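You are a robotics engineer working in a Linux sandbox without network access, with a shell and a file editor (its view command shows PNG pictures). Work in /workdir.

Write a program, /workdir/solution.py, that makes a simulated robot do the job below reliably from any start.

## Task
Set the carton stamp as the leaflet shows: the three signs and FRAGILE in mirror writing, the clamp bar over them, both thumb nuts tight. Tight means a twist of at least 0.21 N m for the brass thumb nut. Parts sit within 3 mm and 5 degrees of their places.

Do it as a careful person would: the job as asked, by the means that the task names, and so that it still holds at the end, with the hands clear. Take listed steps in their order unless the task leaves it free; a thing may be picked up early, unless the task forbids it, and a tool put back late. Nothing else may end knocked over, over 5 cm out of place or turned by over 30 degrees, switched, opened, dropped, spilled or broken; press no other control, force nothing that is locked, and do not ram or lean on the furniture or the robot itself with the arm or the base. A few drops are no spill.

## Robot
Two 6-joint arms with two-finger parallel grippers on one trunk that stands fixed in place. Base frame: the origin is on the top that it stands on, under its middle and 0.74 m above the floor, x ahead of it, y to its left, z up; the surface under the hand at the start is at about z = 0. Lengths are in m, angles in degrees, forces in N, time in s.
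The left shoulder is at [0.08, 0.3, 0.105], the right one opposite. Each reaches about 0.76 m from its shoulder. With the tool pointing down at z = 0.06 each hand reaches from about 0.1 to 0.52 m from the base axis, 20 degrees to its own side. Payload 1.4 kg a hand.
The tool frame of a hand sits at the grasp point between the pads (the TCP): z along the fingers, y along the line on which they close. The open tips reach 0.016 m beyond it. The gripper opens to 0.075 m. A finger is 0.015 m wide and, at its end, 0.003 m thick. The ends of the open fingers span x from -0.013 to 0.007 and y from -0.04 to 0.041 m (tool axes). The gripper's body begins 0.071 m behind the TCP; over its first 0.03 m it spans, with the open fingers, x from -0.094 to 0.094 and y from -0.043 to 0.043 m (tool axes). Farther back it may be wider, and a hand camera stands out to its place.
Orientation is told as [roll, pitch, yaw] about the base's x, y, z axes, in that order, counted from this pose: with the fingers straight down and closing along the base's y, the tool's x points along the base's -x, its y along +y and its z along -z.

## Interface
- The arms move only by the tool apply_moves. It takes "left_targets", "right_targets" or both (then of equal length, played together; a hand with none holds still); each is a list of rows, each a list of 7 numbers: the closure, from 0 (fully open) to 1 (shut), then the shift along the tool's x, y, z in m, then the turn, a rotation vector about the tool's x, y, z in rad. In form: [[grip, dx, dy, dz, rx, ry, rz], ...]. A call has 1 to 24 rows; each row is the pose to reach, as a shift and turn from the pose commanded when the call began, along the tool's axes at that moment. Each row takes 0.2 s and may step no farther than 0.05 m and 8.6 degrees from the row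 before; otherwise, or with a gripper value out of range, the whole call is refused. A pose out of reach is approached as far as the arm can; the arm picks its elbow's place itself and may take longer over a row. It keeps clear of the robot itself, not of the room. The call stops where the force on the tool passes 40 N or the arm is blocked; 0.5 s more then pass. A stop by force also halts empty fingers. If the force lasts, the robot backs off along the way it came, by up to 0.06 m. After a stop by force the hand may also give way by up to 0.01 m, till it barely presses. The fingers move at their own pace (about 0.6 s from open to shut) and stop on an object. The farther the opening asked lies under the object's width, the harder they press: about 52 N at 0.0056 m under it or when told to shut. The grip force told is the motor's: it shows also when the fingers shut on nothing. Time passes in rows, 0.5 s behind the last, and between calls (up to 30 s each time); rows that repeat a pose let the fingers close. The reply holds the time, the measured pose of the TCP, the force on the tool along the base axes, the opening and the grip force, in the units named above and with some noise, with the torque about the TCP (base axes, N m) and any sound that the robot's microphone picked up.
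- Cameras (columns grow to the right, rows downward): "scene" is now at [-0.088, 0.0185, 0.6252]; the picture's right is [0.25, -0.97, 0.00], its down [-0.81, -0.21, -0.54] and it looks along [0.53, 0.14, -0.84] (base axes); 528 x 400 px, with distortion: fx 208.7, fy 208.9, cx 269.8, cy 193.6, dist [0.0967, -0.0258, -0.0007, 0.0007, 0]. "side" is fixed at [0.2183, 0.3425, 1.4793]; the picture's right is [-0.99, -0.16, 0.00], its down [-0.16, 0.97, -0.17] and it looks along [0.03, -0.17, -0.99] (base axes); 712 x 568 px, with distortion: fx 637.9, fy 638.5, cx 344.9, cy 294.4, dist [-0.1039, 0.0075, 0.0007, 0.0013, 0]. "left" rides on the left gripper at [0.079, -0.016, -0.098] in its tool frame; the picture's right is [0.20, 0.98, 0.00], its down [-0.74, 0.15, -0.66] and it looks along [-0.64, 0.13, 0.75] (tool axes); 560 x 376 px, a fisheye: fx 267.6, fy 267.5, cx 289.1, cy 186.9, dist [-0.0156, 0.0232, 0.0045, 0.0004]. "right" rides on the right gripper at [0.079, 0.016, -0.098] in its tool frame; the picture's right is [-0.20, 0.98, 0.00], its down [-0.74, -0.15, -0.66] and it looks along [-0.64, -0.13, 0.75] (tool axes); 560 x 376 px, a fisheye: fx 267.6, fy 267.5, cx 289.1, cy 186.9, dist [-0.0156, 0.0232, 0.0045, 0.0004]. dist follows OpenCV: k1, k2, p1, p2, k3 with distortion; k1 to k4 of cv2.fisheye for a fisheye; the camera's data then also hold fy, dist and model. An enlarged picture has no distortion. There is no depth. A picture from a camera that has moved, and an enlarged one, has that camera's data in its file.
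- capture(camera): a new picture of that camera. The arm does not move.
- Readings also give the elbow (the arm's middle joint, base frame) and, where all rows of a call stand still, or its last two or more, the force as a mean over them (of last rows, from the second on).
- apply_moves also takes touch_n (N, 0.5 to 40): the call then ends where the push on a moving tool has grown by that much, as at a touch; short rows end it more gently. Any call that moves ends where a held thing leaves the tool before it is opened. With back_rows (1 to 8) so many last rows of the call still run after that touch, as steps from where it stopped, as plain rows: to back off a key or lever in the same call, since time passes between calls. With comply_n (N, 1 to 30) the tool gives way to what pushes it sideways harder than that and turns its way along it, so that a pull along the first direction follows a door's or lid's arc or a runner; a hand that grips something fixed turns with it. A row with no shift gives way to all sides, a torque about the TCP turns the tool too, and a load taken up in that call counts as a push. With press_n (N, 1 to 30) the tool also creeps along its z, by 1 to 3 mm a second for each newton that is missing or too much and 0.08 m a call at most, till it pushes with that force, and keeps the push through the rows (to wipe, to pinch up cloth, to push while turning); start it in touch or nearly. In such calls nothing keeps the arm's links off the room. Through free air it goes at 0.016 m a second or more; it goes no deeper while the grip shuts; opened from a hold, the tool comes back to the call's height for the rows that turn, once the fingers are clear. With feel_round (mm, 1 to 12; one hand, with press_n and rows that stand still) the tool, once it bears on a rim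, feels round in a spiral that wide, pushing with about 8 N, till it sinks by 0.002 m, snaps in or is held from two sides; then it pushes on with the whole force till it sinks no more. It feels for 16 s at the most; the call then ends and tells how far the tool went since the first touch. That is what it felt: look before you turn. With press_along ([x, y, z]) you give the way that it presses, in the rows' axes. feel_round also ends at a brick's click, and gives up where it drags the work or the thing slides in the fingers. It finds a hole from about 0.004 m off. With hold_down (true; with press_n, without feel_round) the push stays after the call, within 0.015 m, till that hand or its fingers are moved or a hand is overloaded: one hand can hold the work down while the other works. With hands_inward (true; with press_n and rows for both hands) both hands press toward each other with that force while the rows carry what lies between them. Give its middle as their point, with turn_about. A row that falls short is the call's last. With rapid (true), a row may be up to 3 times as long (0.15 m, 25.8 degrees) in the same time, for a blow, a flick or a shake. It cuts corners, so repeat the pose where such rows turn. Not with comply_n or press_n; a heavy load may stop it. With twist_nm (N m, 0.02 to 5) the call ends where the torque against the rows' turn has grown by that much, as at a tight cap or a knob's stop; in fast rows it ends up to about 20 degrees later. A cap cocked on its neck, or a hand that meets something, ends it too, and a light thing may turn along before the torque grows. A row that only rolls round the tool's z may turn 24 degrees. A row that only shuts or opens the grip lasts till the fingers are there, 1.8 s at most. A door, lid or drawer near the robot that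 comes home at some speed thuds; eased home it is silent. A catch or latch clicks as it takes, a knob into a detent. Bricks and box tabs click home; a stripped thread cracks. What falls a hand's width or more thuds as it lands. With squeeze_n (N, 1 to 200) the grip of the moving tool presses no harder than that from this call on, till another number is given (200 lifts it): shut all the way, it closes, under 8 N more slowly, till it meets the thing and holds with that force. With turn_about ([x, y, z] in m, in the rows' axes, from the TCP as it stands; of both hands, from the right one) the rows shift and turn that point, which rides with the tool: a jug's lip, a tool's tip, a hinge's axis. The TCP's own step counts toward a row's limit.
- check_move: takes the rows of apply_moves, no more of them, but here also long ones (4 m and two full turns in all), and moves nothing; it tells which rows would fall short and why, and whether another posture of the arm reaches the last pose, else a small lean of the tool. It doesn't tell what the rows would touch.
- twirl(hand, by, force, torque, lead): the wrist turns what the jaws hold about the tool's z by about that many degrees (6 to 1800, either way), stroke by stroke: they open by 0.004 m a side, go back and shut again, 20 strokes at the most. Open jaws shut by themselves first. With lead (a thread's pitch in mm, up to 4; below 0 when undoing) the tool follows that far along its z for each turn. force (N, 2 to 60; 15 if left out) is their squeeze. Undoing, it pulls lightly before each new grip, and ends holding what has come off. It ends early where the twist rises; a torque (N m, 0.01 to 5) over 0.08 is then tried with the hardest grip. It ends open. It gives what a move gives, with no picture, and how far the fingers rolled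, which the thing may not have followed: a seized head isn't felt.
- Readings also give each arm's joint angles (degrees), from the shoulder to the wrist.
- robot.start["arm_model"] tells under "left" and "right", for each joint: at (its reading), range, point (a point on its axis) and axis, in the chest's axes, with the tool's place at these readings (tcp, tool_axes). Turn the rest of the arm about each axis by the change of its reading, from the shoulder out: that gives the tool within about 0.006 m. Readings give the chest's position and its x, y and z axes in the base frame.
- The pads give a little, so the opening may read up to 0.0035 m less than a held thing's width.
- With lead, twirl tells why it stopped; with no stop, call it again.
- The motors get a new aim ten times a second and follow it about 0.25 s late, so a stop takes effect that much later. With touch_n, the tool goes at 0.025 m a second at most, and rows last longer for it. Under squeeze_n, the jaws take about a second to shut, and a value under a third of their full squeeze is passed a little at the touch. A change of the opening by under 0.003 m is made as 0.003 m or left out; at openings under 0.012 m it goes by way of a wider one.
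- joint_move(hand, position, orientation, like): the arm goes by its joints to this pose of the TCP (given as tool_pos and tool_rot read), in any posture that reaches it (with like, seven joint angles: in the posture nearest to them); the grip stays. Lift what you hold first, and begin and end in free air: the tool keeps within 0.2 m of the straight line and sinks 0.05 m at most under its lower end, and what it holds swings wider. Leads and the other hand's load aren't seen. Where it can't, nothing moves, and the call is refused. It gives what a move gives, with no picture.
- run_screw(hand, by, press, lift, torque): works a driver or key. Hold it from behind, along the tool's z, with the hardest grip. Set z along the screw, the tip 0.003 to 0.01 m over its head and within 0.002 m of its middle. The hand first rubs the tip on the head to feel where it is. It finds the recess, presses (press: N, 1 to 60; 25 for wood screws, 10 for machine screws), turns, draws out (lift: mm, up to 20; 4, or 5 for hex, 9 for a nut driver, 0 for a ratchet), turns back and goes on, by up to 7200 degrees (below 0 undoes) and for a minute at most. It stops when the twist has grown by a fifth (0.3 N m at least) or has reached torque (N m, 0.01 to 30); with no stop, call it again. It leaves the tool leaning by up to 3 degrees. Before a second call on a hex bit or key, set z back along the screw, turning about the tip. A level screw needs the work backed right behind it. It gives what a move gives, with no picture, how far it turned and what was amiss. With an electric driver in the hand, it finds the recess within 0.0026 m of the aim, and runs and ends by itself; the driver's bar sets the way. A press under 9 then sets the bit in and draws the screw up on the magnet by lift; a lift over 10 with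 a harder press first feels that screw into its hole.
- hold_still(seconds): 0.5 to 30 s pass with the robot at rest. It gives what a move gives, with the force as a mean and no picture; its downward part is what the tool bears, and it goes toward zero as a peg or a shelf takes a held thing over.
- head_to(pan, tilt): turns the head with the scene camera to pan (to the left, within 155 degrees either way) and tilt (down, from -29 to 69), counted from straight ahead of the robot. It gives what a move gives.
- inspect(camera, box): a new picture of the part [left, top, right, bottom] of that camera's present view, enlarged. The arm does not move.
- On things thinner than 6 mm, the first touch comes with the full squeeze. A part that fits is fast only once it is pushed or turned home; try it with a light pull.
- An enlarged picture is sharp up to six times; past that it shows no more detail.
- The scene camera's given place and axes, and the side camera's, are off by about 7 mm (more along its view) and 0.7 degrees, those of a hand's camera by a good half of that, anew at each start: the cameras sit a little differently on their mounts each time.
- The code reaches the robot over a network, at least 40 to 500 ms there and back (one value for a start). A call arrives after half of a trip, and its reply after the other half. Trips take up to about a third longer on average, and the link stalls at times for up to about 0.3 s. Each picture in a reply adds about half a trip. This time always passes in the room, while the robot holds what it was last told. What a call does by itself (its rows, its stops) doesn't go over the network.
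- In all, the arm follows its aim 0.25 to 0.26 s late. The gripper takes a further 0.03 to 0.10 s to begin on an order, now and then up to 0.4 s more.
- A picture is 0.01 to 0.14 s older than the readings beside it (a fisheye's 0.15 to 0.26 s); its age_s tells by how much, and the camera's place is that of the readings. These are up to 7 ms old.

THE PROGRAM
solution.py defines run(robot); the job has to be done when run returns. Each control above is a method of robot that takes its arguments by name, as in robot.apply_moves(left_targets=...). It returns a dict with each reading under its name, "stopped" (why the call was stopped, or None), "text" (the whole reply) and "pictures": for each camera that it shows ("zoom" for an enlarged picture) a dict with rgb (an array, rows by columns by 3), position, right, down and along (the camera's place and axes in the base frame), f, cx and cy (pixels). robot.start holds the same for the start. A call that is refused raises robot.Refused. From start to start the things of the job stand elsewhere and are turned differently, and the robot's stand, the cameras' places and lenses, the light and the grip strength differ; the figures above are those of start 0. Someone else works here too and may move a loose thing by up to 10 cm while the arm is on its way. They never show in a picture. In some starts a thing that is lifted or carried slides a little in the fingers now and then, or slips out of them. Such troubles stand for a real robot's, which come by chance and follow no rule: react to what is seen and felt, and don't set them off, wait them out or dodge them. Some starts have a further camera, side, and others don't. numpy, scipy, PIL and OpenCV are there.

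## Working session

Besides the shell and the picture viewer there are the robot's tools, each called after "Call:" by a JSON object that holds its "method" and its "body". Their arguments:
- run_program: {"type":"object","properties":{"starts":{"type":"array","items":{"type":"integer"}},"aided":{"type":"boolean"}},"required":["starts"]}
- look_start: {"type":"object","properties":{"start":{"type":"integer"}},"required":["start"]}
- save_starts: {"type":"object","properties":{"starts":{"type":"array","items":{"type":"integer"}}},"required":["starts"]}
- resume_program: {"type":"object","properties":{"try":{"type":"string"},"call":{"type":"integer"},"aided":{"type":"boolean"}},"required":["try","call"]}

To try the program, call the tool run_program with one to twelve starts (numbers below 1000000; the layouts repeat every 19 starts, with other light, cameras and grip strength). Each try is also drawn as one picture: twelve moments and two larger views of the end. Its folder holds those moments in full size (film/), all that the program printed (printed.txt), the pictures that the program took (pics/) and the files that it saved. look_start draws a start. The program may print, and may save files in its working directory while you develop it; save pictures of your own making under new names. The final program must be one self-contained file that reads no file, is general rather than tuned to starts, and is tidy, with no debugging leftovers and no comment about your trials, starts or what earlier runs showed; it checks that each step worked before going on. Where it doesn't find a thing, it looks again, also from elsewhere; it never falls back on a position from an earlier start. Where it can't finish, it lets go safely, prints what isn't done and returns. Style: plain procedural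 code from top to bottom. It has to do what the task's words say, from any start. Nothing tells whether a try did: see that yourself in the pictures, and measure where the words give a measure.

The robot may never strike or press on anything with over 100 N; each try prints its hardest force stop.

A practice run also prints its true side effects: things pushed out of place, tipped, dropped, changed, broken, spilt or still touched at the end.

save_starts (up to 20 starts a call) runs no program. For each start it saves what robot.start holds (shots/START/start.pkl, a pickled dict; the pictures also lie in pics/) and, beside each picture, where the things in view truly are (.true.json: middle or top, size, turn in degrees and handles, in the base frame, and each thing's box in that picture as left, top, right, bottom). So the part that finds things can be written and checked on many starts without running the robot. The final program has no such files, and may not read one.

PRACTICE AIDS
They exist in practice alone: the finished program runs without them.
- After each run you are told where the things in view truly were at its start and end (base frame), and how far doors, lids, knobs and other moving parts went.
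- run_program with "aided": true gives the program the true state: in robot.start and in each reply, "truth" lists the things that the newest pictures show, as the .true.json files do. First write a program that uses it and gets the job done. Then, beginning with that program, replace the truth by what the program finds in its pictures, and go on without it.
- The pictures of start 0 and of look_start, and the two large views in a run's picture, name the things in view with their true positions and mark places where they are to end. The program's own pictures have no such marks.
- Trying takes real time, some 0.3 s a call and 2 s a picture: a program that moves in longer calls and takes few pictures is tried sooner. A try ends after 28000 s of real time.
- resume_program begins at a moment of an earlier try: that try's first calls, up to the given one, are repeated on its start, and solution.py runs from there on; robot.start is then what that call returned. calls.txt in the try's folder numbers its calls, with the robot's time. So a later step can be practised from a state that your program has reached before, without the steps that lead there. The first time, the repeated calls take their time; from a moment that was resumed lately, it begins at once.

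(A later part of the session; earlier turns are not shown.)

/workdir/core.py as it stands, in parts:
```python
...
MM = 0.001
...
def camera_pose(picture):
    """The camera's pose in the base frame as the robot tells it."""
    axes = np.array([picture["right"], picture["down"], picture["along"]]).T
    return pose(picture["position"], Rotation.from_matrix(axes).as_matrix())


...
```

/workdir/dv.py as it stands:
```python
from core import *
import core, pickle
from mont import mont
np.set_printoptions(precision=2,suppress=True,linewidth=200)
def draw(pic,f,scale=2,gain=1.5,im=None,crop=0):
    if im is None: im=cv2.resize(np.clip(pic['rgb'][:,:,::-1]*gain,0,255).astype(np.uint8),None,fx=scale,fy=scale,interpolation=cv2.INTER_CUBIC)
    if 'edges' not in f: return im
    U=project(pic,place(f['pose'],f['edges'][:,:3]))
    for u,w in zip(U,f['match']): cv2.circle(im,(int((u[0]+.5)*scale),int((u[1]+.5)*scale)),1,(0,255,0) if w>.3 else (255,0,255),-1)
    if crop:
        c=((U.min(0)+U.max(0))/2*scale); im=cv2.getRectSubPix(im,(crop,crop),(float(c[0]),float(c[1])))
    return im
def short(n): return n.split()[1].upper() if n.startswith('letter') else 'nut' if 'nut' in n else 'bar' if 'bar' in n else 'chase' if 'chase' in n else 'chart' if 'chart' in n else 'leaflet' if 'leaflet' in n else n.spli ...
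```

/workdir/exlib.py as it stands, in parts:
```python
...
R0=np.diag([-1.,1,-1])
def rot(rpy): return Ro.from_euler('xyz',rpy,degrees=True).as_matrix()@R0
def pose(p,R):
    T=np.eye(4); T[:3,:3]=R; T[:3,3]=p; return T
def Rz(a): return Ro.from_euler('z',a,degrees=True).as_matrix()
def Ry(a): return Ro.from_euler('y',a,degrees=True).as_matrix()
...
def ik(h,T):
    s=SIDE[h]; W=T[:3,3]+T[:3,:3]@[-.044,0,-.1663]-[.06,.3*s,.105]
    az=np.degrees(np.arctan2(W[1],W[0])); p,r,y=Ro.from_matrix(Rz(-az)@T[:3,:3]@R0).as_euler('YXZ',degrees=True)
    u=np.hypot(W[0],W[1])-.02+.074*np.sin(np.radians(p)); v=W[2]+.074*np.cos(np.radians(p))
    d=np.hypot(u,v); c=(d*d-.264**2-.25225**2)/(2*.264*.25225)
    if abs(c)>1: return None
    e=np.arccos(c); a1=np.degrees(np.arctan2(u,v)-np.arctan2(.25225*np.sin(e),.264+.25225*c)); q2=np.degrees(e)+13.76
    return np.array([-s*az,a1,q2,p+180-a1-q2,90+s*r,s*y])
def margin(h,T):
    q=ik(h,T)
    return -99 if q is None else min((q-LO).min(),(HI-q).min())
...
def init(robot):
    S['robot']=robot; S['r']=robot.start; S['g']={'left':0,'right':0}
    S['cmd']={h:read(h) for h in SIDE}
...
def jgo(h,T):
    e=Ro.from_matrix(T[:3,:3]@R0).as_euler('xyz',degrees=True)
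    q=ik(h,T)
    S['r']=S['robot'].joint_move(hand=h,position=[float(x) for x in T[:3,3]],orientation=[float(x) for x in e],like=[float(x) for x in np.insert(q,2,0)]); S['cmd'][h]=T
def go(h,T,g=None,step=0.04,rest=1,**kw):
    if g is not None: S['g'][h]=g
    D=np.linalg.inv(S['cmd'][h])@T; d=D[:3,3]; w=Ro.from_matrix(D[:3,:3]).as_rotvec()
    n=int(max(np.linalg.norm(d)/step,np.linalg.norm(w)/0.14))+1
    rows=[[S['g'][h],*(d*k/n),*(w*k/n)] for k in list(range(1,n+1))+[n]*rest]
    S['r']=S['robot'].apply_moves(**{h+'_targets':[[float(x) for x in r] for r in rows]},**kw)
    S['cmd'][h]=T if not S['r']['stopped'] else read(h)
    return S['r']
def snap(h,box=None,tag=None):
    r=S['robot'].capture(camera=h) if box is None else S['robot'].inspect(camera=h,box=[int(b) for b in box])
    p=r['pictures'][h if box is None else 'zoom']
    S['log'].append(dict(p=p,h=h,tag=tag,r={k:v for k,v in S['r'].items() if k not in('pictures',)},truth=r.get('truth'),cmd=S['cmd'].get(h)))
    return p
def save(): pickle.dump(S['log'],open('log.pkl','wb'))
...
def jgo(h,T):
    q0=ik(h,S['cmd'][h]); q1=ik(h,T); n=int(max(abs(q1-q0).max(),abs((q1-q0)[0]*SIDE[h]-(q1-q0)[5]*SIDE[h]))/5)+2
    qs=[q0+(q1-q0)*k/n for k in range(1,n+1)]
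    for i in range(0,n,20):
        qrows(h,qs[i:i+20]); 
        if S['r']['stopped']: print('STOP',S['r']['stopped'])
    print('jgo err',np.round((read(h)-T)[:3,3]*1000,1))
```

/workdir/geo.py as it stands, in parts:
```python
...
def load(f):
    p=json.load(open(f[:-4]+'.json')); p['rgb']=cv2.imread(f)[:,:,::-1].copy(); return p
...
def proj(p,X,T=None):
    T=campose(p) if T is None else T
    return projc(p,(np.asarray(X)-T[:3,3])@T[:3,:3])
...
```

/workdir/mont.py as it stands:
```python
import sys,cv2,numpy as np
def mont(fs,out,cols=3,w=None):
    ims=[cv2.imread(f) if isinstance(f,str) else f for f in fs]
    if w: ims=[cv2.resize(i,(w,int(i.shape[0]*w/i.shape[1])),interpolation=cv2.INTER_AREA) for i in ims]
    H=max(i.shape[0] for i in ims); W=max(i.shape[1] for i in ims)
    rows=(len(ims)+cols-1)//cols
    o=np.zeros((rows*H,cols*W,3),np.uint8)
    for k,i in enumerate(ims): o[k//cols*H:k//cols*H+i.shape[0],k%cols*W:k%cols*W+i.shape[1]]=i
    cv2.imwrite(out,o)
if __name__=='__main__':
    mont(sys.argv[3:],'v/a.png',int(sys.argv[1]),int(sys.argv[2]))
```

View /workdir/v/a.png

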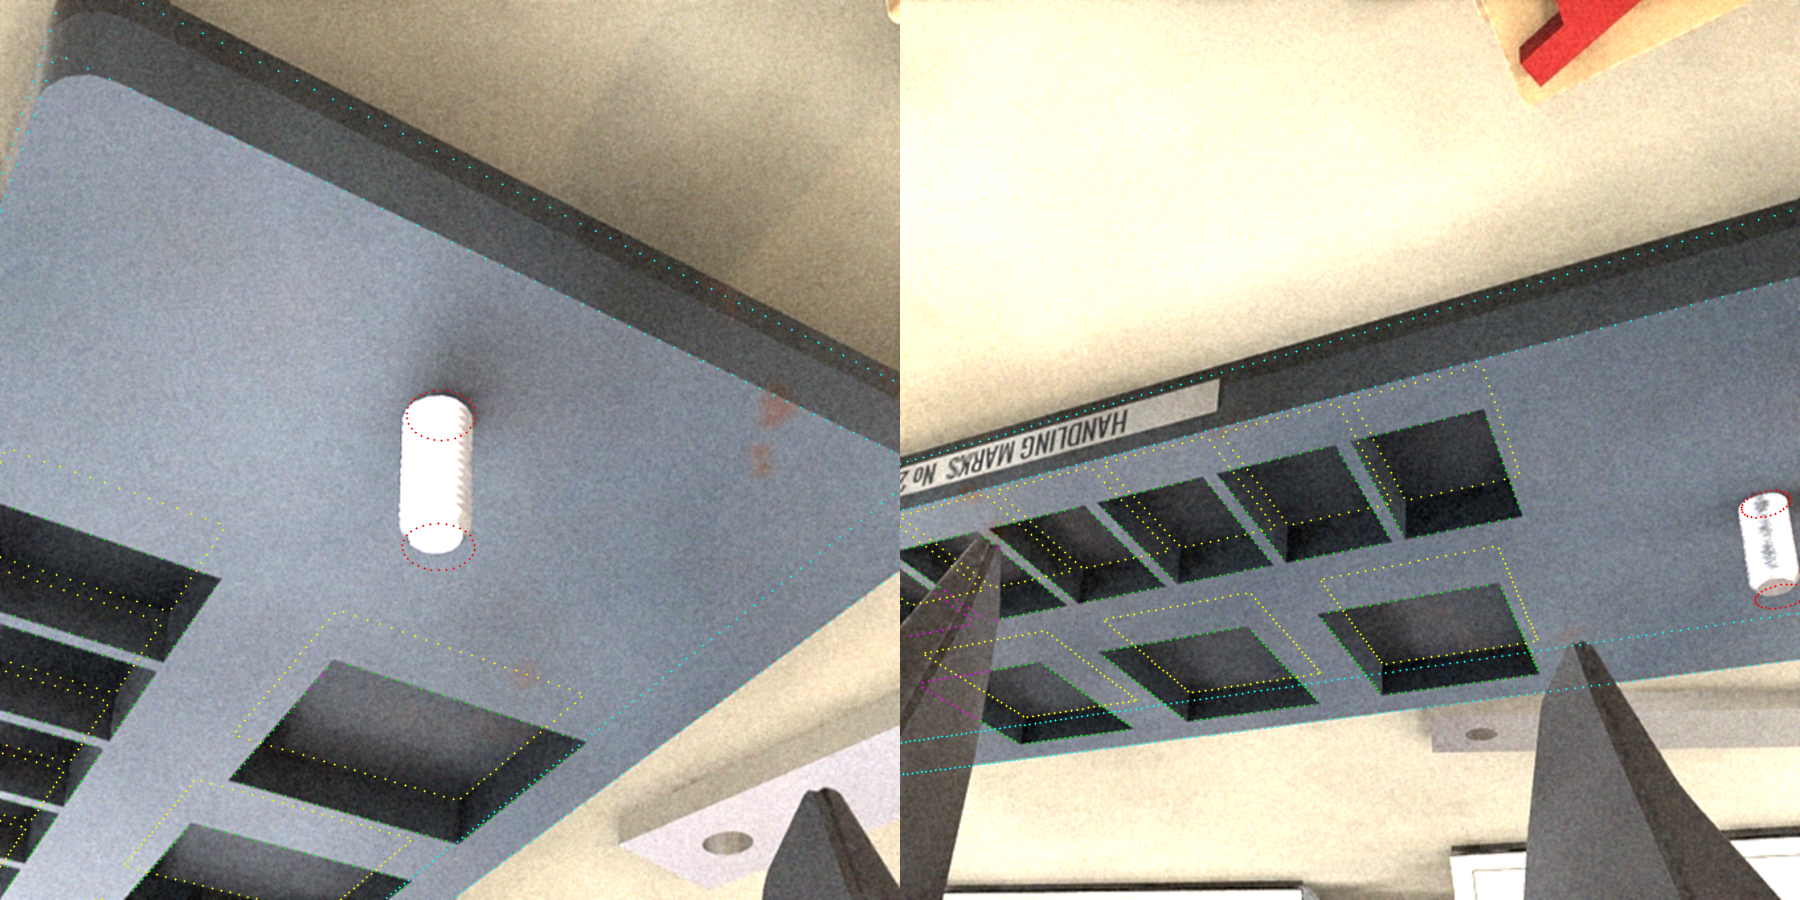

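```bash
cd /workdir; cat > m2.py <<'P'
from dv import *
L=pickle.load(open('v/m1.pkl','rb'))
g=lambda l,k=1.5:np.clip(l['p']['rgb'][:,:,::-1]*k,0,255).astype(np.uint8)
def crop(im,c,w,o=500): return cv2.resize(cv2.getRectSubPix(im,(w,w),c),(o,o),interpolation=cv2.INTER_CUBIC)
L5=pickle.load(open('runs/005_start15/log.pkl','rb'))
print([(i,l['tag']) for i,l in enumerate(L5)])
ims=[crop(g(L[28],1.3),(515,225),120),crop(g(L[28],1.3),(322,520),100),crop(g(L[25],1.0),(270,295),130),crop(g(L[25],1.5),(450,500),160),crop(g(L[22],2),(200,70),120),crop(g(L[20],2),(380,70),160)]
mont(ims,'v/a.png',3,500)
P
python3 m2.py
```

```text
[(0, ({'name': 'letter f type block', 'centre': [0.365, 0.208, 0.014], 'size': [0.022, 0.03, 0.028], 'yaw': -25.0, 'tilt': 0, 'foot_top_z': [0.0, 0.028]}, 0, 'raw')), (1, ({'name': 'letter f type block', 'centre': [0.365, 0.208, 0.014], 'size': [0.022, 0.03, 0.028], 'yaw': -25.0, 'tilt': 0, 'foot_top_z': [0.0, 0.028]}, 0, 'zoom')), (2, ({'name': 'letter f type block', 'centre': [0.365, 0.208, 0.014], 'size': [0.022, 0.03, 0.028], 'yaw': -25.0, 'tilt': 0, 'foot_top_z': [0.0, 0.028]}, 1, 'raw')), (3, ({'name': 'letter f type block', 'centre': [0.365, 0.208, 0.014], 'size': [0.022, 0.03, 0.028], 'yaw': -25.0, 'tilt': 0, 'foot_top_z': [0.0, 0.028]}, 1, 'zoom')), (4, ({'name': 'letter r type block', 'centre': [0.149, 0.073, 0.014], 'size': [0.022, 0.03, 0.028], 'yaw': 81.0, 'tilt': 0, 'foot_top_z': [0.0, 0.028]}, 0, 'raw')), (5, ({'name': 'letter r type block', 'centre': [0.149, 0.073, 0.014], 'size': [0.022, 0.03, 0.028], 'yaw': 81.0, 'tilt': 0, 'foot_top_z': [0.0, 0.028]}, 0, 'zoom')), (6, ({'name': 'letter r type block', 'centre': [0.149, 0.073, 0.014], 'size': [0.022, 0.03, 0.028], 'yaw': 81.0, 'tilt': 0, 'foot_top_z': [0.0, 0.028]}, 1, 'raw')), (7, ({'name':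 'letter r type block', 'centre': [0.149, 0.073, 0.014], 'size': [0.022, 0.03, 0.028], 'yaw': 81.0, 'tilt': 0, 'foot_top_z': [0.0, 0.028]}, 1, 'zoom')), (8, ({'name': 'letter a type block', 'centre': [0.212, 0.064, 0.014], 'size': [0.022, 0.03, 0.028], 'yaw': 7.0, 'tilt': 0, 'foot_top_z': [0.0, 0.028]}, 0, 'raw')), (9, ({'name': 'letter a type block', 'centre': [0.212, 0.064, 0.014], 'size': [0.022, 0.03, 0.028], 'yaw': 7.0, 'tilt': 0, 'foot_top_z': [0.0, 0.028]}, 0, 'zoom')), (10, ({'name': 'letter a type block', 'centre': [0.212, 0.064, 0.014], 'size': [0.022, 0.03, 0.028], 'yaw': 7.0, 'tilt': 0, 'foot_top_z': [0.0, 0.028]}, 1, 'raw')), (11, ({'name': 'letter a type block', 'centre': [0.212, 0.064, 0.014], 'size': [0.022, 0.03, 0.028], 'yaw': 7.0, 'tilt': 0, 'foot_top_z': [0.0, 0.028]}, 1, 'zoom')), (12, ({'name': 'letter g type block', 'centre': [0.321, 0.409, 0.014], 'size': [0.022, 0.03, 0.028], 'yaw': 138.0, 'tilt': 0, 'foot_top_z': [0.0, 0.028]}, 0, 'raw')), (13, ({'name': 'letter g type block', 'centre': [0.321, 0.409, 0.014], 'size': [0.022, 0.03, 0.028], 'yaw': 138.0, 'tilt': 0, 'foot_top_z': [0.0, 0.028]}, 0, 'zoom')), (14, ({'name': 'letter g type block', 'centre': [0.321, 0.409, 0.014], 'size': [0.022, 0.03, 0.028], 'yaw': 138.0, 'tilt': 0, 'foot_top_z': [0.0, 0.028]}, 1, 'raw')), (15, ({'name': 'letter g type block', 'centre': [0.321, 0.409, 0.014], 'size': [0.022, 0.03, 0.028], 'yaw': 138.0, 'tilt': 0, 'foot_top_z': [0.0, 0.028]}, 1, 'zoom')), (16, ({'name': 'letter i type block', 'centre': [0.332, 0.156, 0.014], 'size': [0.022, 0.03, 0.028], 'yaw': 101.0, 'tilt': 0, 'foot_top_z': [0.0, 0.028]}, 0, 'raw')), (17, ({'name': 'letter i type block', 'centre': [0.332, 0.156, 0.014], 'size': [0.022, 0.03, 0.028], 'yaw': 101.0, 'tilt': 0, 'foot_top_z': [0.0, 0.028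]}, 0, 'zoom')), (18, ({'name': 'letter i type block', 'centre': [0.332, 0.156, 0.014], 'size': [0.022, 0.03, 0.028], 'yaw': 101.0, 'tilt': 0, 'foot_top_z': [0.0, 0.028]}, 1, 'raw')), (19, ({'name': 'letter i type block', 'centre': [0.332, 0.156, 0.014], 'size': [0.022, 0.03, 0.028], 'yaw': 101.0, 'tilt': 0, 'foot_top_z': [0.0, 0.028]}, 1, 'zoom')), (20, ({'name': 'letter l type block', 'centre': [0.392, 0.264, 0.014], 'size': [0.022, 0.03, 0.028], 'yaw': -134.0, 'tilt': 0, 'foot_top_z': [0.0, 0.028]}, 0, 'raw')), (21, ({'name': 'letter l type block', 'centre': [0.392, 0.264, 0.014], 'size': [0.022, 0.03, 0.028], 'yaw': -134.0, 'tilt': 0, 'foot_top_z': [0.0, 0.028]}, 0, 'zoom')), (22, ({'name': 'letter l type block', 'centre': [0.392, 0.264, 0.014], 'size': [0.022, 0.03, 0.028], 'yaw': -134.0, 'tilt': 0, 'foot_top_z': [0.0, 0.028]}, 1, 'raw')), (23, ({'name': 'letter l type block', 'centre': [0.392, 0.264, 0.014], 'size': [0.022, 0.03, 0.028], 'yaw': -134.0, 'tilt': 0, 'foot_top_z': [0.0, 0.028]}, 1, 'zoom')), (24, ({'name': 'letter e type block', 'centre': [0.154, 0.139, 0.014], 'size': [0.022, 0.03, 0.028], 'yaw': -129.0, 'tilt': 0, 'foot_top_z': [0.0, 0.028]}, 1, 'raw')), (25, ({'name': 'letter e type block', 'centre': [0.154, 0.139, 0.014], 'size': [0.022, 0.03, 0.028], 'yaw': -129.0, 'tilt': 0, 'foot_top_z': [0.0, 0.028]}, 1, 'zoom')), (26, ({'name': 'arrows type block', 'centre': [0.364, -0.388, 0.014], 'size': [0.04, 0.044, 0.028], 'yaw': 126.0, 'tilt': 0, 'foot_top_z': [0.0, 0.028]}, 0, 'raw')), (27, ({'name': 'arrows type block', 'centre': [0.364, -0.388, 0.014], 'size': [0.04, 0.044, 0.028], 'yaw': 126.0, 'tilt': 0, 'foot_top_z': [0.0, 0.028]}, 0, 'zoom')), (28, ({'name': 'arrows type block', 'centre': [0.364, -0.388, 0.014], 'size': [0.04, 0.044, 0.028], 'yaw':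 126.0, 'tilt': 0, 'foot_top_z': [0.0, 0.028]}, 1, 'raw')), (29, ({'name': 'arrows type block', 'centre': [0.364, -0.388, 0.014], 'size': [0.04, 0.044, 0.028], 'yaw': 126.0, 'tilt': 0, 'foot_top_z': [0.0, 0.028]}, 1, 'zoom')), (30, ({'name': 'umbrella type block', 'centre': [0.236, -0.249, 0.014], 'size': [0.04, 0.044, 0.028], 'yaw': -168.0, 'tilt': 0, 'foot_top_z': [0.0, 0.028]}, 1, 'raw')), (31, ({'name': 'umbrella type block', 'centre': [0.236, -0.249, 0.014], 'size': [0.04, 0.044, 0.028], 'yaw': -168.0, 'tilt': 0, 'foot_top_z': [0.0, 0.028]}, 1, 'zoom')), (32, ({'name': 'glass type block', 'centre': [0.484, -0.353, 0.014], 'size': [0.04, 0.044, 0.028], 'yaw': 164.0, 'tilt': 0, 'foot_top_z': [0.0, 0.028]}, 0, 'raw')), (33, ({'name': 'glass type block', 'centre': [0.484, -0.353, 0.014], 'size': [0.04, 0.044, 0.028], 'yaw': 164.0, 'tilt': 0, 'foot_top_z': [0.0, 0.028]}, 0, 'zoom')), (34, ({'name': 'clamp bar', 'centre': [0.471, 0.045, 0.009], 'size': [0.286, 0.028, 0.017], 'yaw': -104.0, 'tilt': 0, 'foot_top_z': [0.0, 0.017]}, 0, 'raw')), (35, ({'name': 'clamp bar', 'centre': [0.471, 0.045, 0.009], 'size': [0.286, 0.028, 0.017], 'yaw': -104.0, 'tilt': 0, 'foot_top_z': [0.0, 0.017]}, 0, 'zoom')), (36, ({'name': 'brass thumb nut', 'centre': [0.319, -0.316, 0.006], 'size': [0.028, 0.028, 0.011], 'yaw': -26.0, 'tilt': 0, 'foot_top_z': [0.0, 0.011]}, 0, 'raw')), (37, ({'name': 'brass thumb nut', 'centre': [0.319, -0.316, 0.006], 'size': [0.028, 0.028, 0.011], 'yaw': -26.0, 'tilt': 0, 'foot_top_z': [0.0, 0.011]}, 0, 'zoom')), (38, ({'name': 'brass thumb nut', 'centre': [0.319, -0.316, 0.006], 'size': [0.028, 0.028, 0.011], 'yaw': -26.0, 'tilt': 0, 'foot_top_z': [0.0, 0.011]}, 1, 'raw')), (39, ({'name': 'brass thumb nut', 'centre': [0.319, -0.316, 0.006], 'size': [0.028, 0.028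, 0.011], 'yaw': -26.0, 'tilt': 0, 'foot_top_z': [0.0, 0.011]}, 1, 'zoom')), (40, ({'name': 'brass thumb nut', 'centre': [0.444, -0.269, 0.006], 'size': [0.028, 0.028, 0.011], 'yaw': 142.0, 'tilt': 0, 'foot_top_z': [0.0, 0.011]}, 0, 'raw')), (41, ({'name': 'brass thumb nut', 'centre': [0.444, -0.269, 0.006], 'size': [0.028, 0.028, 0.011], 'yaw': 142.0, 'tilt': 0, 'foot_top_z': [0.0, 0.011]}, 0, 'zoom')), (42, ({'name': 'letter k type block', 'centre': [0.407, 0.31, 0.014], 'size': [0.022, 0.03, 0.028], 'yaw': -90.0, 'tilt': 0, 'foot_top_z': [0.0, 0.028]}, 0, 'raw')), (43, ({'name': 'letter k type block', 'centre': [0.407, 0.31, 0.014], 'size': [0.022, 0.03, 0.028], 'yaw': -90.0, 'tilt': 0, 'foot_top_z': [0.0, 0.028]}, 0, 'zoom')), (44, ({'name': 'letter k type block', 'centre': [0.407, 0.31, 0.014], 'size': [0.022, 0.03, 0.028], 'yaw': -90.0, 'tilt': 0, 'foot_top_z': [0.0, 0.028]}, 1, 'raw')), (45, ({'name': 'letter k type block', 'centre': [0.407, 0.31, 0.014], 'size': [0.022, 0.03, 0.028], 'yaw': -90.0, 'tilt': 0, 'foot_top_z': [0.0, 0.028]}, 1, 'zoom')), (46, ({'name': 'letter p type block', 'centre': [0.275, 0.244, 0.014], 'size': [0.022, 0.03, 0.028], 'yaw': 0.0, 'tilt': 0, 'foot_top_z': [0.0, 0.028]}, 0, 'raw')), (47, ({'name': 'letter p type block', 'centre': [0.275, 0.244, 0.014], 'size': [0.022, 0.03, 0.028], 'yaw': 0.0, 'tilt': 0, 'foot_top_z': [0.0, 0.028]}, 0, 'zoom')), (48, ({'name': 'letter p type block', 'centre': [0.275, 0.244, 0.014], 'size': [0.022, 0.03, 0.028], 'yaw': 0.0, 'tilt': 0, 'foot_top_z': [0.0, 0.028]}, 1, 'raw')), (49, ({'name': 'letter p type block', 'centre': [0.275, 0.244, 0.014], 'size': [0.022, 0.03, 0.028], 'yaw': 0.0, 'tilt': 0, 'foot_top_z': [0.0, 0.028]}, 1, 'zoom'))]
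```

View /workdir/v/a.png

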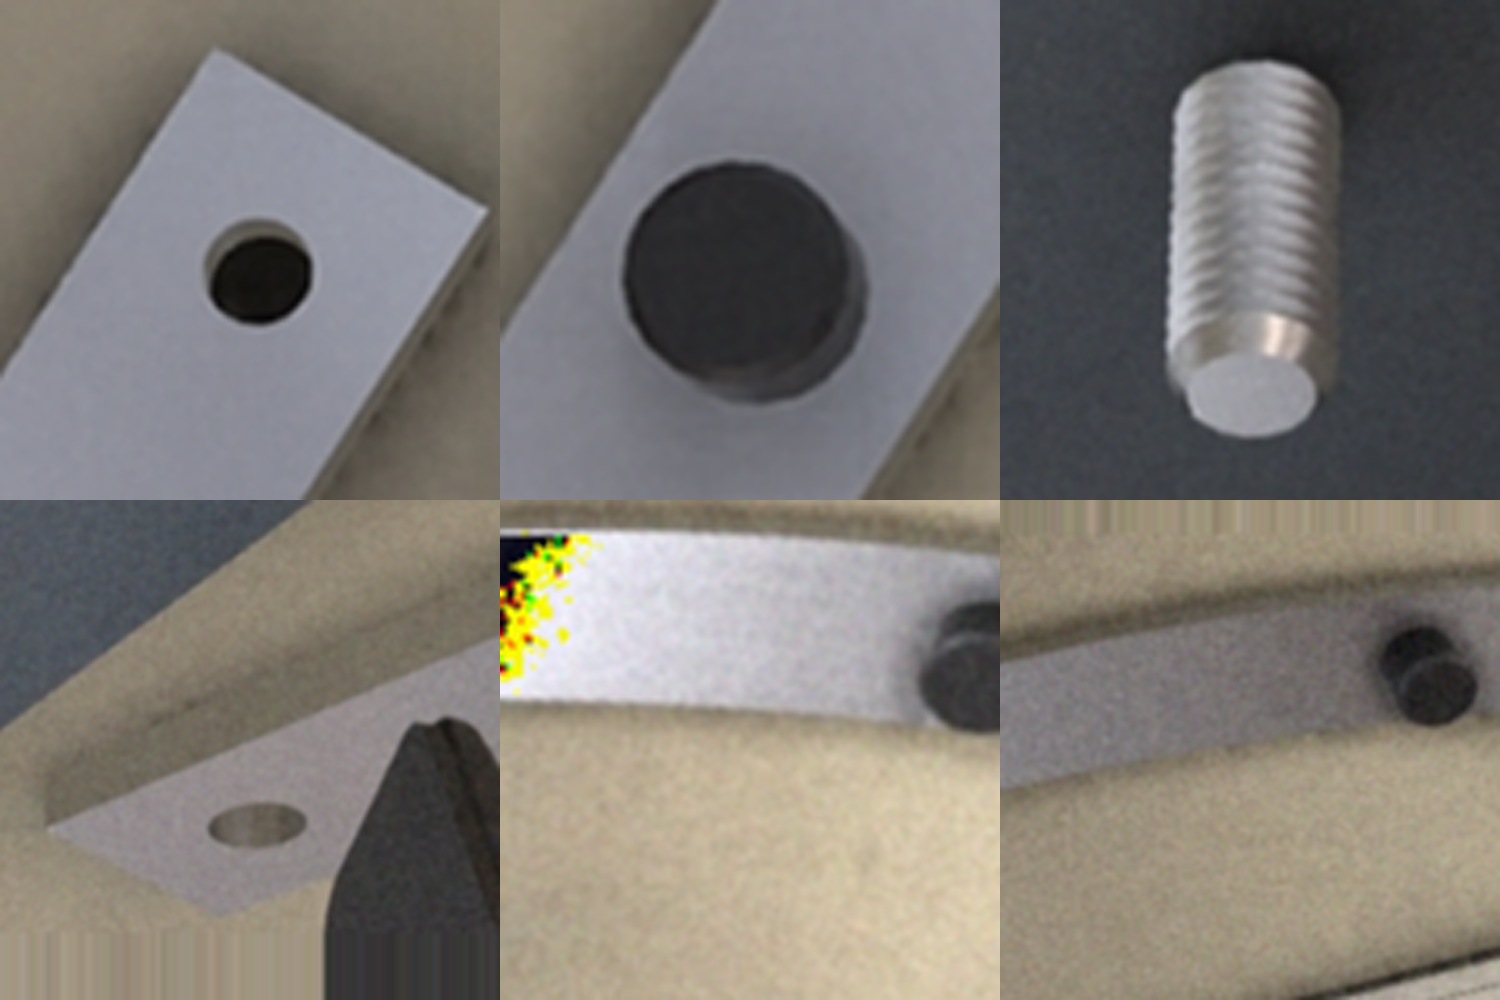

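```bash
cd /workdir && cat > m3.py <<'P'
from dv import *
L=pickle.load(open('v/m1.pkl','rb'))
z=L[25]['p']; T=L[25]['T']@pose((0,0,-.002)); C=inv(T)
def ray(u): return C[:3,:3]@[(u[0]-z['cx'])/z['f'],(u[1]-z['cy'])/z['f'],1]
def px(u): return np.array([450,500])+(np.array([u[0],u[1]-500])-250)*160/500
def on(u,h): r=ray(px(u)); return C[:3,3]+r*(h-C[2,3])/r[2]
b=on((49,776),0)
for h in(5,6,7,8): print(h,b*1e3,on((50,830),h*MM)*1e3,norm(on((50,830),h*MM)-on((218,917),h*MM))*1e3,norm(on((208,828),h*MM)-on((307,822),h*MM))*1e3)
L5=pickle.load(open('runs/005_start15/log.pkl','rb'))
g=lambda l,k=1.5:np.clip(l['p']['rgb'][:,:,::-1]*k,0,255).astype(np.uint8)
mont([g(L5[i]) for i in(35,37,39,41)],'v/a.png',4,420)
P
python3 m3.py
```

```text
5 [82.92 40.45  0.  ] [84.03 38.78  5.  ] 27.40421507165618 9.537073652080675
6 [82.92 40.45  0.  ] [82.88 40.31  6.  ] 27.20058828623546 9.466208507977308
7 [82.92 40.45  0.  ] [81.73 41.83  7.  ] 26.996961500814795 9.395343363873868
8 [82.92 40.45  0.  ] [80.58 43.36  8.  ] 26.7933347153941 9.324478219770485
```

View /workdir/v/a.png

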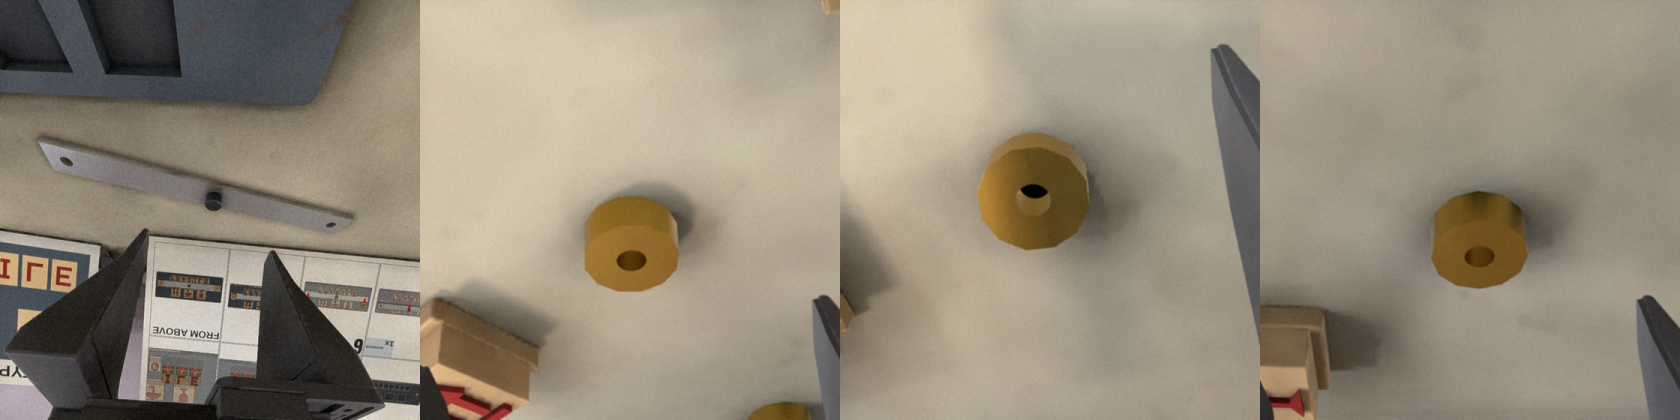

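```bash
cd /workdir; cat > solution.py <<'P'
import sys; sys.path.insert(0,'/workdir')
from exlib import *
from geo import proj
def run(robot):
    init(robot)
    c=np.array([.40,.04,.20])
    T=pose([.06,-.3,.13]+Rz(45)@[.30,0,0],Rz(45)@Ry(-48)@R0)
    jgo('left',pose(c,Rz(-45)@R0)); jgo('right',T); go('right',T,0,rest=3)
    for yaw,g in((-45,1),(-45,0),(45,.6),(-135,.6)):
        U=pose(c,Rz(yaw)@R0); print(margin('left',U),margin('right',T))
        jgo('left',U); go('left',U,g,rest=5)
        p=snap('right',tag='raw'); u=proj(p,c+[0,0,.015]); w=60
        snap('right',[u[0]-w,u[1]-w,u[0]+w,u[1]+w],tag='zoom')
    save()
P
python3 - <<'P'
from exlib import *
T=pose([.06,-.3,.13]+Rz(45)@[.30,0,0],Rz(45)@Ry(-48)@R0); print(ik('right',T), T@[.079,.016,-.098,1])
for y in(-45,45,-135): print(ik('left',pose([.4,.04,.2],Rz(y)@R0)))
P
```

```text
[ 45.         -27.24642908 134.69261916  24.55380992  90.
  -0.        ] [ 0.17194242 -0.16543016  0.13686636  1.        ]
None
None
None
```

```bash
cd /workdir && python3 - <<'P'
from exlib import *
np.set_printoptions(precision=2,suppress=True)
T=pose([.06,-.3,.13]+Rz(50)@[.36,0,0],Rz(50)@Ry(-48)@R0); print(ik('right',T),T[:3,3], T@[.079,.016,-.098,1])
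for y in(-40,50,-130): print(ik('left',pose([.335,.035,.13],Rz(y)@R0)))
P
sed -i 's/c=np.array(\[.40,.04,.20\])/c=np.array([.335,.035,.13])/; s/T=pose(\[.06,-.3,.13\]+Rz(45)@\[.30,0,0\],Rz(45)@Ry(-48)@R0)/T=pose([.06,-.3,.11]+Rz(50)@[.33,0,0],Rz(50)@Ry(-48)@R0)/; s/Rz(-45)@R0/Rz(-40)@R0/; s/((-45,1),(-45,0),(45,.6),(-135,.6))/((-40,1),(-40,0),(40,.6),(-120,.6))/' solution.py
```

```text
[ 50.   -12.77 125.42  19.35  90.    -0.  ] [ 0.29 -0.02  0.13] [ 0.2  -0.11  0.14  1.  ]
[43.53 37.21 53.95 88.84 90.    3.53]
[37.33 24.73 73.22 82.05 90.   87.33]
[ 50.44  26.26  71.01  82.74  90.   -79.56]
```

Call:
{"method": "run_program", "body": {"starts": [15], "aided": true}}

```text
start 15: the program crashed; ended at 11 s after 7 calls; force stops 1, the hardest at 40 N; side effects: none; picture: runs/010_start15/film.png
truly, at the start (base frame, m): letter f type block middle [0.365, 0.208, 0.014], turned -25.0 degrees; letter r type block middle [0.149, 0.073, 0.014], turned 81.0 degrees; letter a type block middle [0.212, 0.064, 0.014], turned 7.0 degrees; letter g type block middle [0.321, 0.409, 0.014], turned 138.0 degrees; letter i type block middle [0.332, 0.156, 0.014], turned 101.0 degrees; letter l type block middle [0.392, 0.264, 0.014], turned -134.0 degrees; letter e type block middle [0.154, 0.139, 0.014], turned -129.0 degrees; arrows type block middle [0.364, -0.388, 0.014], turned 126.0 degrees; umbrella type block middle [0.236, -0.249, 0.014], turned -168.0 degrees; glass type block middle [0.484, -0.353, 0.014], turned 164.0 degrees; clamp bar middle [0.471, 0.045, 0.009], turned -104.0 degrees; brass thumb nut middle [0.319, -0.316, 0.006], turned -26.0 degrees; brass thumb nut middle [0.444, -0.269, 0.006], turned 142.0 degrees; letter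 k type block middle [0.407, 0.31, 0.014], turned -90.0 degrees; letter p type block middle [0.275, 0.244, 0.014], turned 0.0 degrees; type setting chart middle [0.643, -0.31, 0.107], turned -100.0 degrees
truly, at the end (base frame, m): letter f type block middle [0.365, 0.208, 0.014], turned -25.0 degrees; letter r type block middle [0.149, 0.073, 0.014], turned 81.0 degrees; letter a type block middle [0.212, 0.064, 0.014], turned 7.0 degrees; letter g type block middle [0.321, 0.409, 0.014], turned 138.0 degrees; letter i type block middle [0.332, 0.156, 0.014], turned 101.0 degrees; letter l type block middle [0.392, 0.264, 0.014], turned -134.0 degrees; letter e type block middle [0.154, 0.139, 0.014], turned -129.0 degrees; arrows type block middle [0.364, -0.388, 0.014], turned 126.0 degrees; umbrella type block middle [0.236, -0.249, 0.014], turned -168.0 degrees; glass type block middle [0.484, -0.353, 0.014], turned 164.0 degrees; clamp bar middle [0.471, 0.045, 0.009], turned -104.0 degrees; brass thumb nut middle [0.319, -0.316, 0.006], turned -26.0 degrees; brass thumb nut middle [0.444, -0.269, 0.006], turned 142.0 degrees; iron type chase middle [0.327, -0.05, 0.015], turned -90.0 degrees; letter p type block middle [0.275, 0.244, 0.014], turned 0.0 degrees; letter k type block middle [0.407, 0.31, 0.014], turned -90.0 degrees
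jgo err [0.1 2.  0. ]
jgo err [ 73.6 -76.8   7.6]
-0.8414622172243185 40.51389572263997
jgo err [-23.   17.    6.3]
Traceback (most recent call last):
  File "solution.py", line 13, in run
    snap('right',[u[0]-w,u[1]-w,u[0]+w,u[1]+w],tag='zoom')
    ~~~~^^^^^^^^^^^^^^^^^^^^^^^^^^^^^^^^^^^^^^^^^^^^^^^^^^
  File "/workdir/exlib.py", line 49, in snap
    r=S['robot'].capture(camera=h) if box is None else S['robot'].inspect(camera=h,box=[int(b) for b in box])
                                                       ~~~~~~~~~~~~~~~~~~^^^^^^^^^^^^^^^^^^^^^^^^^^^^^^^^^^^^
Refused: 578 is not a number from 0 to 560
```

```bash
cd /workdir && cat runs/010_start15/calls.txt; ls runs/010_start15/film; python3 mont.py 4 420 $(ls runs/010_start15/film/*.png | sed -n '4p;7p;9p;12p')
```

```text
1 2.7 s apply_moves
2 6.5 s apply_moves
3 8.0 s apply_moves
4 9.1 s apply_moves
5 10.3 s apply_moves
6 10.5 s capture
00_0s.png
01_0s.png
02_0s.png
03_6s.png
04_6s.png
05_6s.png
06_6s.png
07_6s.png
08_6s.png
09_11s.png
10_11s.png
11_11s.png
```

View /workdir/v/a.png

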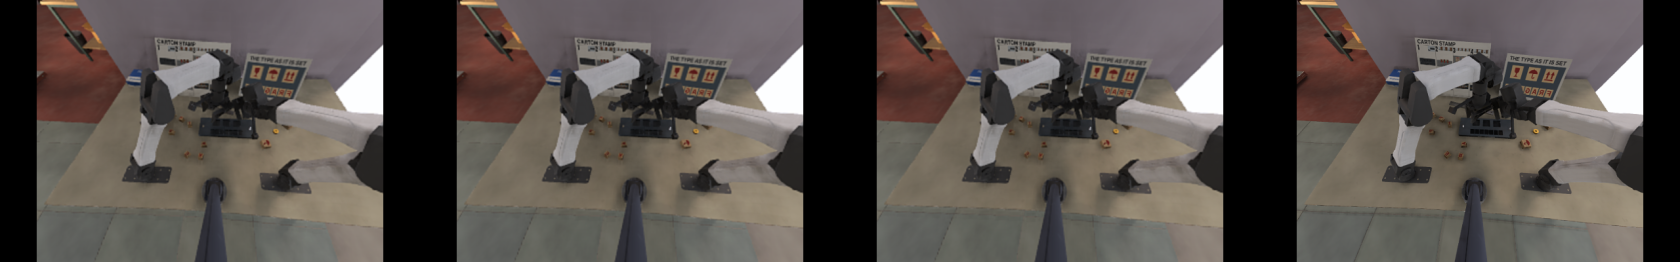

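```bash
cd /workdir; cat > solution.py <<'P'
import sys; sys.path.insert(0,'/workdir')
from exlib import *
from geo import proj
def run(robot):
    init(robot)
    c=np.array([.325,.06,.11])
    T=pose([.06,-.3,.12]+Rz(53)@[.24,0,0],Rz(53)@Ry(-48)@R0)
    jgo('right',pose([.3,-.3,.13],Ry(-48)@R0)); jgo('right',T); go('right',T,0,rest=3)
    for yaw,g in((-37,1),(-37,0),(53,.6),(-127,.6)):
        U=pose(c,Rz(yaw)@R0); print(margin('left',U),margin('right',T))
        jgo('left',U); go('left',U,g,rest=5)
        p=snap('right',tag='raw'); w=47; u=np.clip(proj(p,c+[0,0,.02]),w,[560-w,376-w])
        snap('right',[u[0]-w,u[1]-w,u[0]+w,u[1]+w],tag='zoom')
    save()
P
python3 - <<'P'
from exlib import *
print(ik('right',pose([.06,-.3,.12]+Rz(53)@[.24,0,0],Rz(53)@Ry(-48)@R0)),ik('left',pose([.325,.06,.11],Rz(-37)@R0)))
P
```

```text
[ 53.         -43.24350329 143.32586904  31.91763425  90.
  -0.        ] [41.60033442 29.39558137 70.88943528 79.71498335 90.          4.60033442]
```

Call:
{"method": "run_program", "body": {"starts": [15], "aided": true}}

```text
start 15: the program ran to its end; ended at 38 s after 20 calls; force stops 0; side effects: none; picture: runs/011_start15/film.png
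truly, at the start (base frame, m): letter f type block middle [0.365, 0.208, 0.014], turned -25.0 degrees; letter r type block middle [0.149, 0.073, 0.014], turned 81.0 degrees; letter a type block middle [0.212, 0.064, 0.014], turned 7.0 degrees; letter g type block middle [0.321, 0.409, 0.014], turned 138.0 degrees; letter i type block middle [0.332, 0.156, 0.014], turned 101.0 degrees; letter l type block middle [0.392, 0.264, 0.014], turned -134.0 degrees; letter e type block middle [0.154, 0.139, 0.014], turned -129.0 degrees; arrows type block middle [0.364, -0.388, 0.014], turned 126.0 degrees; umbrella type block middle [0.236, -0.249, 0.014], turned -168.0 degrees; glass type block middle [0.484, -0.353, 0.014], turned 164.0 degrees; clamp bar middle [0.471, 0.045, 0.009], turned -104.0 degrees; brass thumb nut middle [0.319, -0.316, 0.006], turned -26.0 degrees; brass thumb nut middle [0.444, -0.269, 0.006], turned 142.0 degrees; letter k type block middle [0.407, 0.31, 0.014], turned -90.0 degrees; letter p type block middle [0.275, 0.244, 0.014], turned 0.0 degrees; type setting chart middle [0.643, -0.31, 0.107], turned -100.0 degrees
truly, at the end (base frame, m): letter f type block middle [0.365, 0.208, 0.014], turned -25.0 degrees; letter r type block middle [0.149, 0.073, 0.014], turned 81.0 degrees; letter a type block middle [0.212, 0.064, 0.014], turned 7.0 degrees; letter g type block middle [0.321, 0.409, 0.014], turned 138.0 degrees; letter i type block middle [0.332, 0.156, 0.014], turned 101.0 degrees; letter l type block middle [0.392, 0.264, 0.014], turned -134.0 degrees; letter e type block middle [0.154, 0.139, 0.014], turned -129.0 degrees; arrows type block middle [0.364, -0.388, 0.014], turned 126.0 degrees; umbrella type block middle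 [0.236, -0.249, 0.014], turned -168.0 degrees; glass type block middle [0.484, -0.353, 0.014], turned 164.0 degrees; clamp bar middle [0.471, 0.045, 0.009], turned -104.0 degrees; brass thumb nut middle [0.319, -0.316, 0.006], turned -26.0 degrees; brass thumb nut middle [0.444, -0.269, 0.006], turned 142.0 degrees; iron type chase middle [0.327, -0.05, 0.015], turned -90.0 degrees; letter p type block middle [0.275, 0.244, 0.014], turned 0.0 degrees; letter k type block middle [0.407, 0.31, 0.014], turned -90.0 degrees
jgo err [0.3 0.2 1.2]
jgo err [ 2.1 -1.8  2.2]
8.285016647703898 31.674130961009297
jgo err [-0.9  1.   1.3]
8.285016647703898 31.674130961009297
jgo err [-0.3 -0.3  1.3]
12.885966349266369 31.674130961009297
jgo err [-0.8 -1.6 -2.4]
12.257536984070626 31.674130961009297
jgo err [-0.3  2.9  0.5]
```

```bash
cd /workdir && python3 - <<'P'
import pickle,numpy as np
from mont import mont
L=pickle.load(open('runs/011_start15/log.pkl','rb'))
g=lambda l,k=2.:np.clip(l['p']['rgb'][:,:,::-1]*k,0,255).astype(np.uint8)
mont([g(L[i]) for i in(1,3,5,7,0,4)],'v/a.png',3,500)
P
```

```text
(no output)
```

View /workdir/v/a.png

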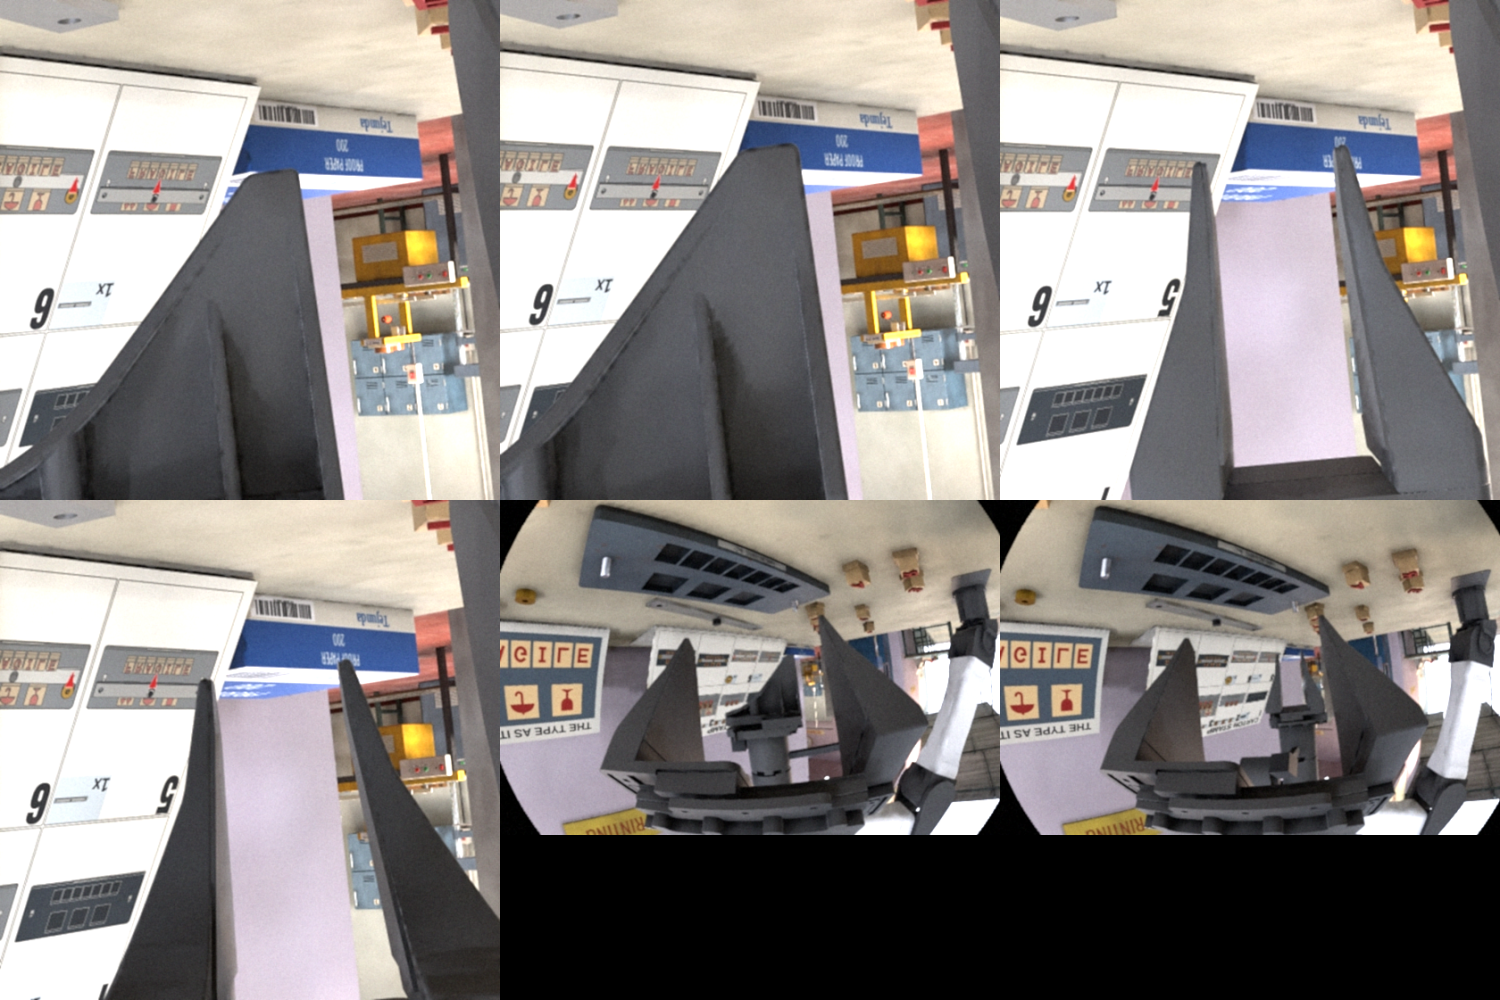

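```bash
cd /workdir && cat > m4.py <<'P'
from dv import *
from exlib import rot
L=pickle.load(open('runs/011_start15/log.pkl','rb'))
def bp(i,us,axis,val):
    l=L[i]; p=l['p']; C=inv(pose(l['r']['left_tool_pos'],rot(l['r']['left_tool_rot'])))@camera_pose(p)
    o=[]
    for u in us:
        u=np.array(u)*560/500; r=C[:3,:3]@[(u[0]-p['cx'])/p['f'],(u[1]-p['cy'])/p['f'],1]; o.append(C[:3,3]+r*(val-C[axis,3])/r[axis])
    print(C[:3,3]); print(np.array(o)*1e3)
bp(1,[(297,170),(245,176),(170,287),(92,392),(30,455),(317,340),(338,498),(210,298)],1,0)
bp(5,[(196,163),(205,163),(180,300),(130,475),(228,467),(337,147),(347,147),(385,275),(478,425),(380,455)],0,0.008)
P
python3 m4.py
```

```text
[ 0.01 -0.33 -0.02]
[[ 14.82   0.    -0.56]
 [  2.33   0.     0.06]
 [-19.89   0.   -23.66]
 [-42.99   0.   -46.21]
 [-60.83   0.   -59.41]
 [ 13.04   0.   -41.64]
 [ 11.95   0.   -79.77]
 [-10.7    0.   -27.79]]
[ 0.33  0.01 -0.02]
[[  8.    -7.63   0.32]
 [  8.    -5.53   0.01]
 [  8.   -15.99 -31.19]
 [  8.   -33.68 -70.71]
 [  8.   -10.4  -71.61]
 [  8.    25.33  -0.89]
 [  8.    27.6   -1.24]
 [  8.    31.93 -31.92]
 [  8.    47.74 -68.92]
 [  8.    24.83 -73.06]]
```

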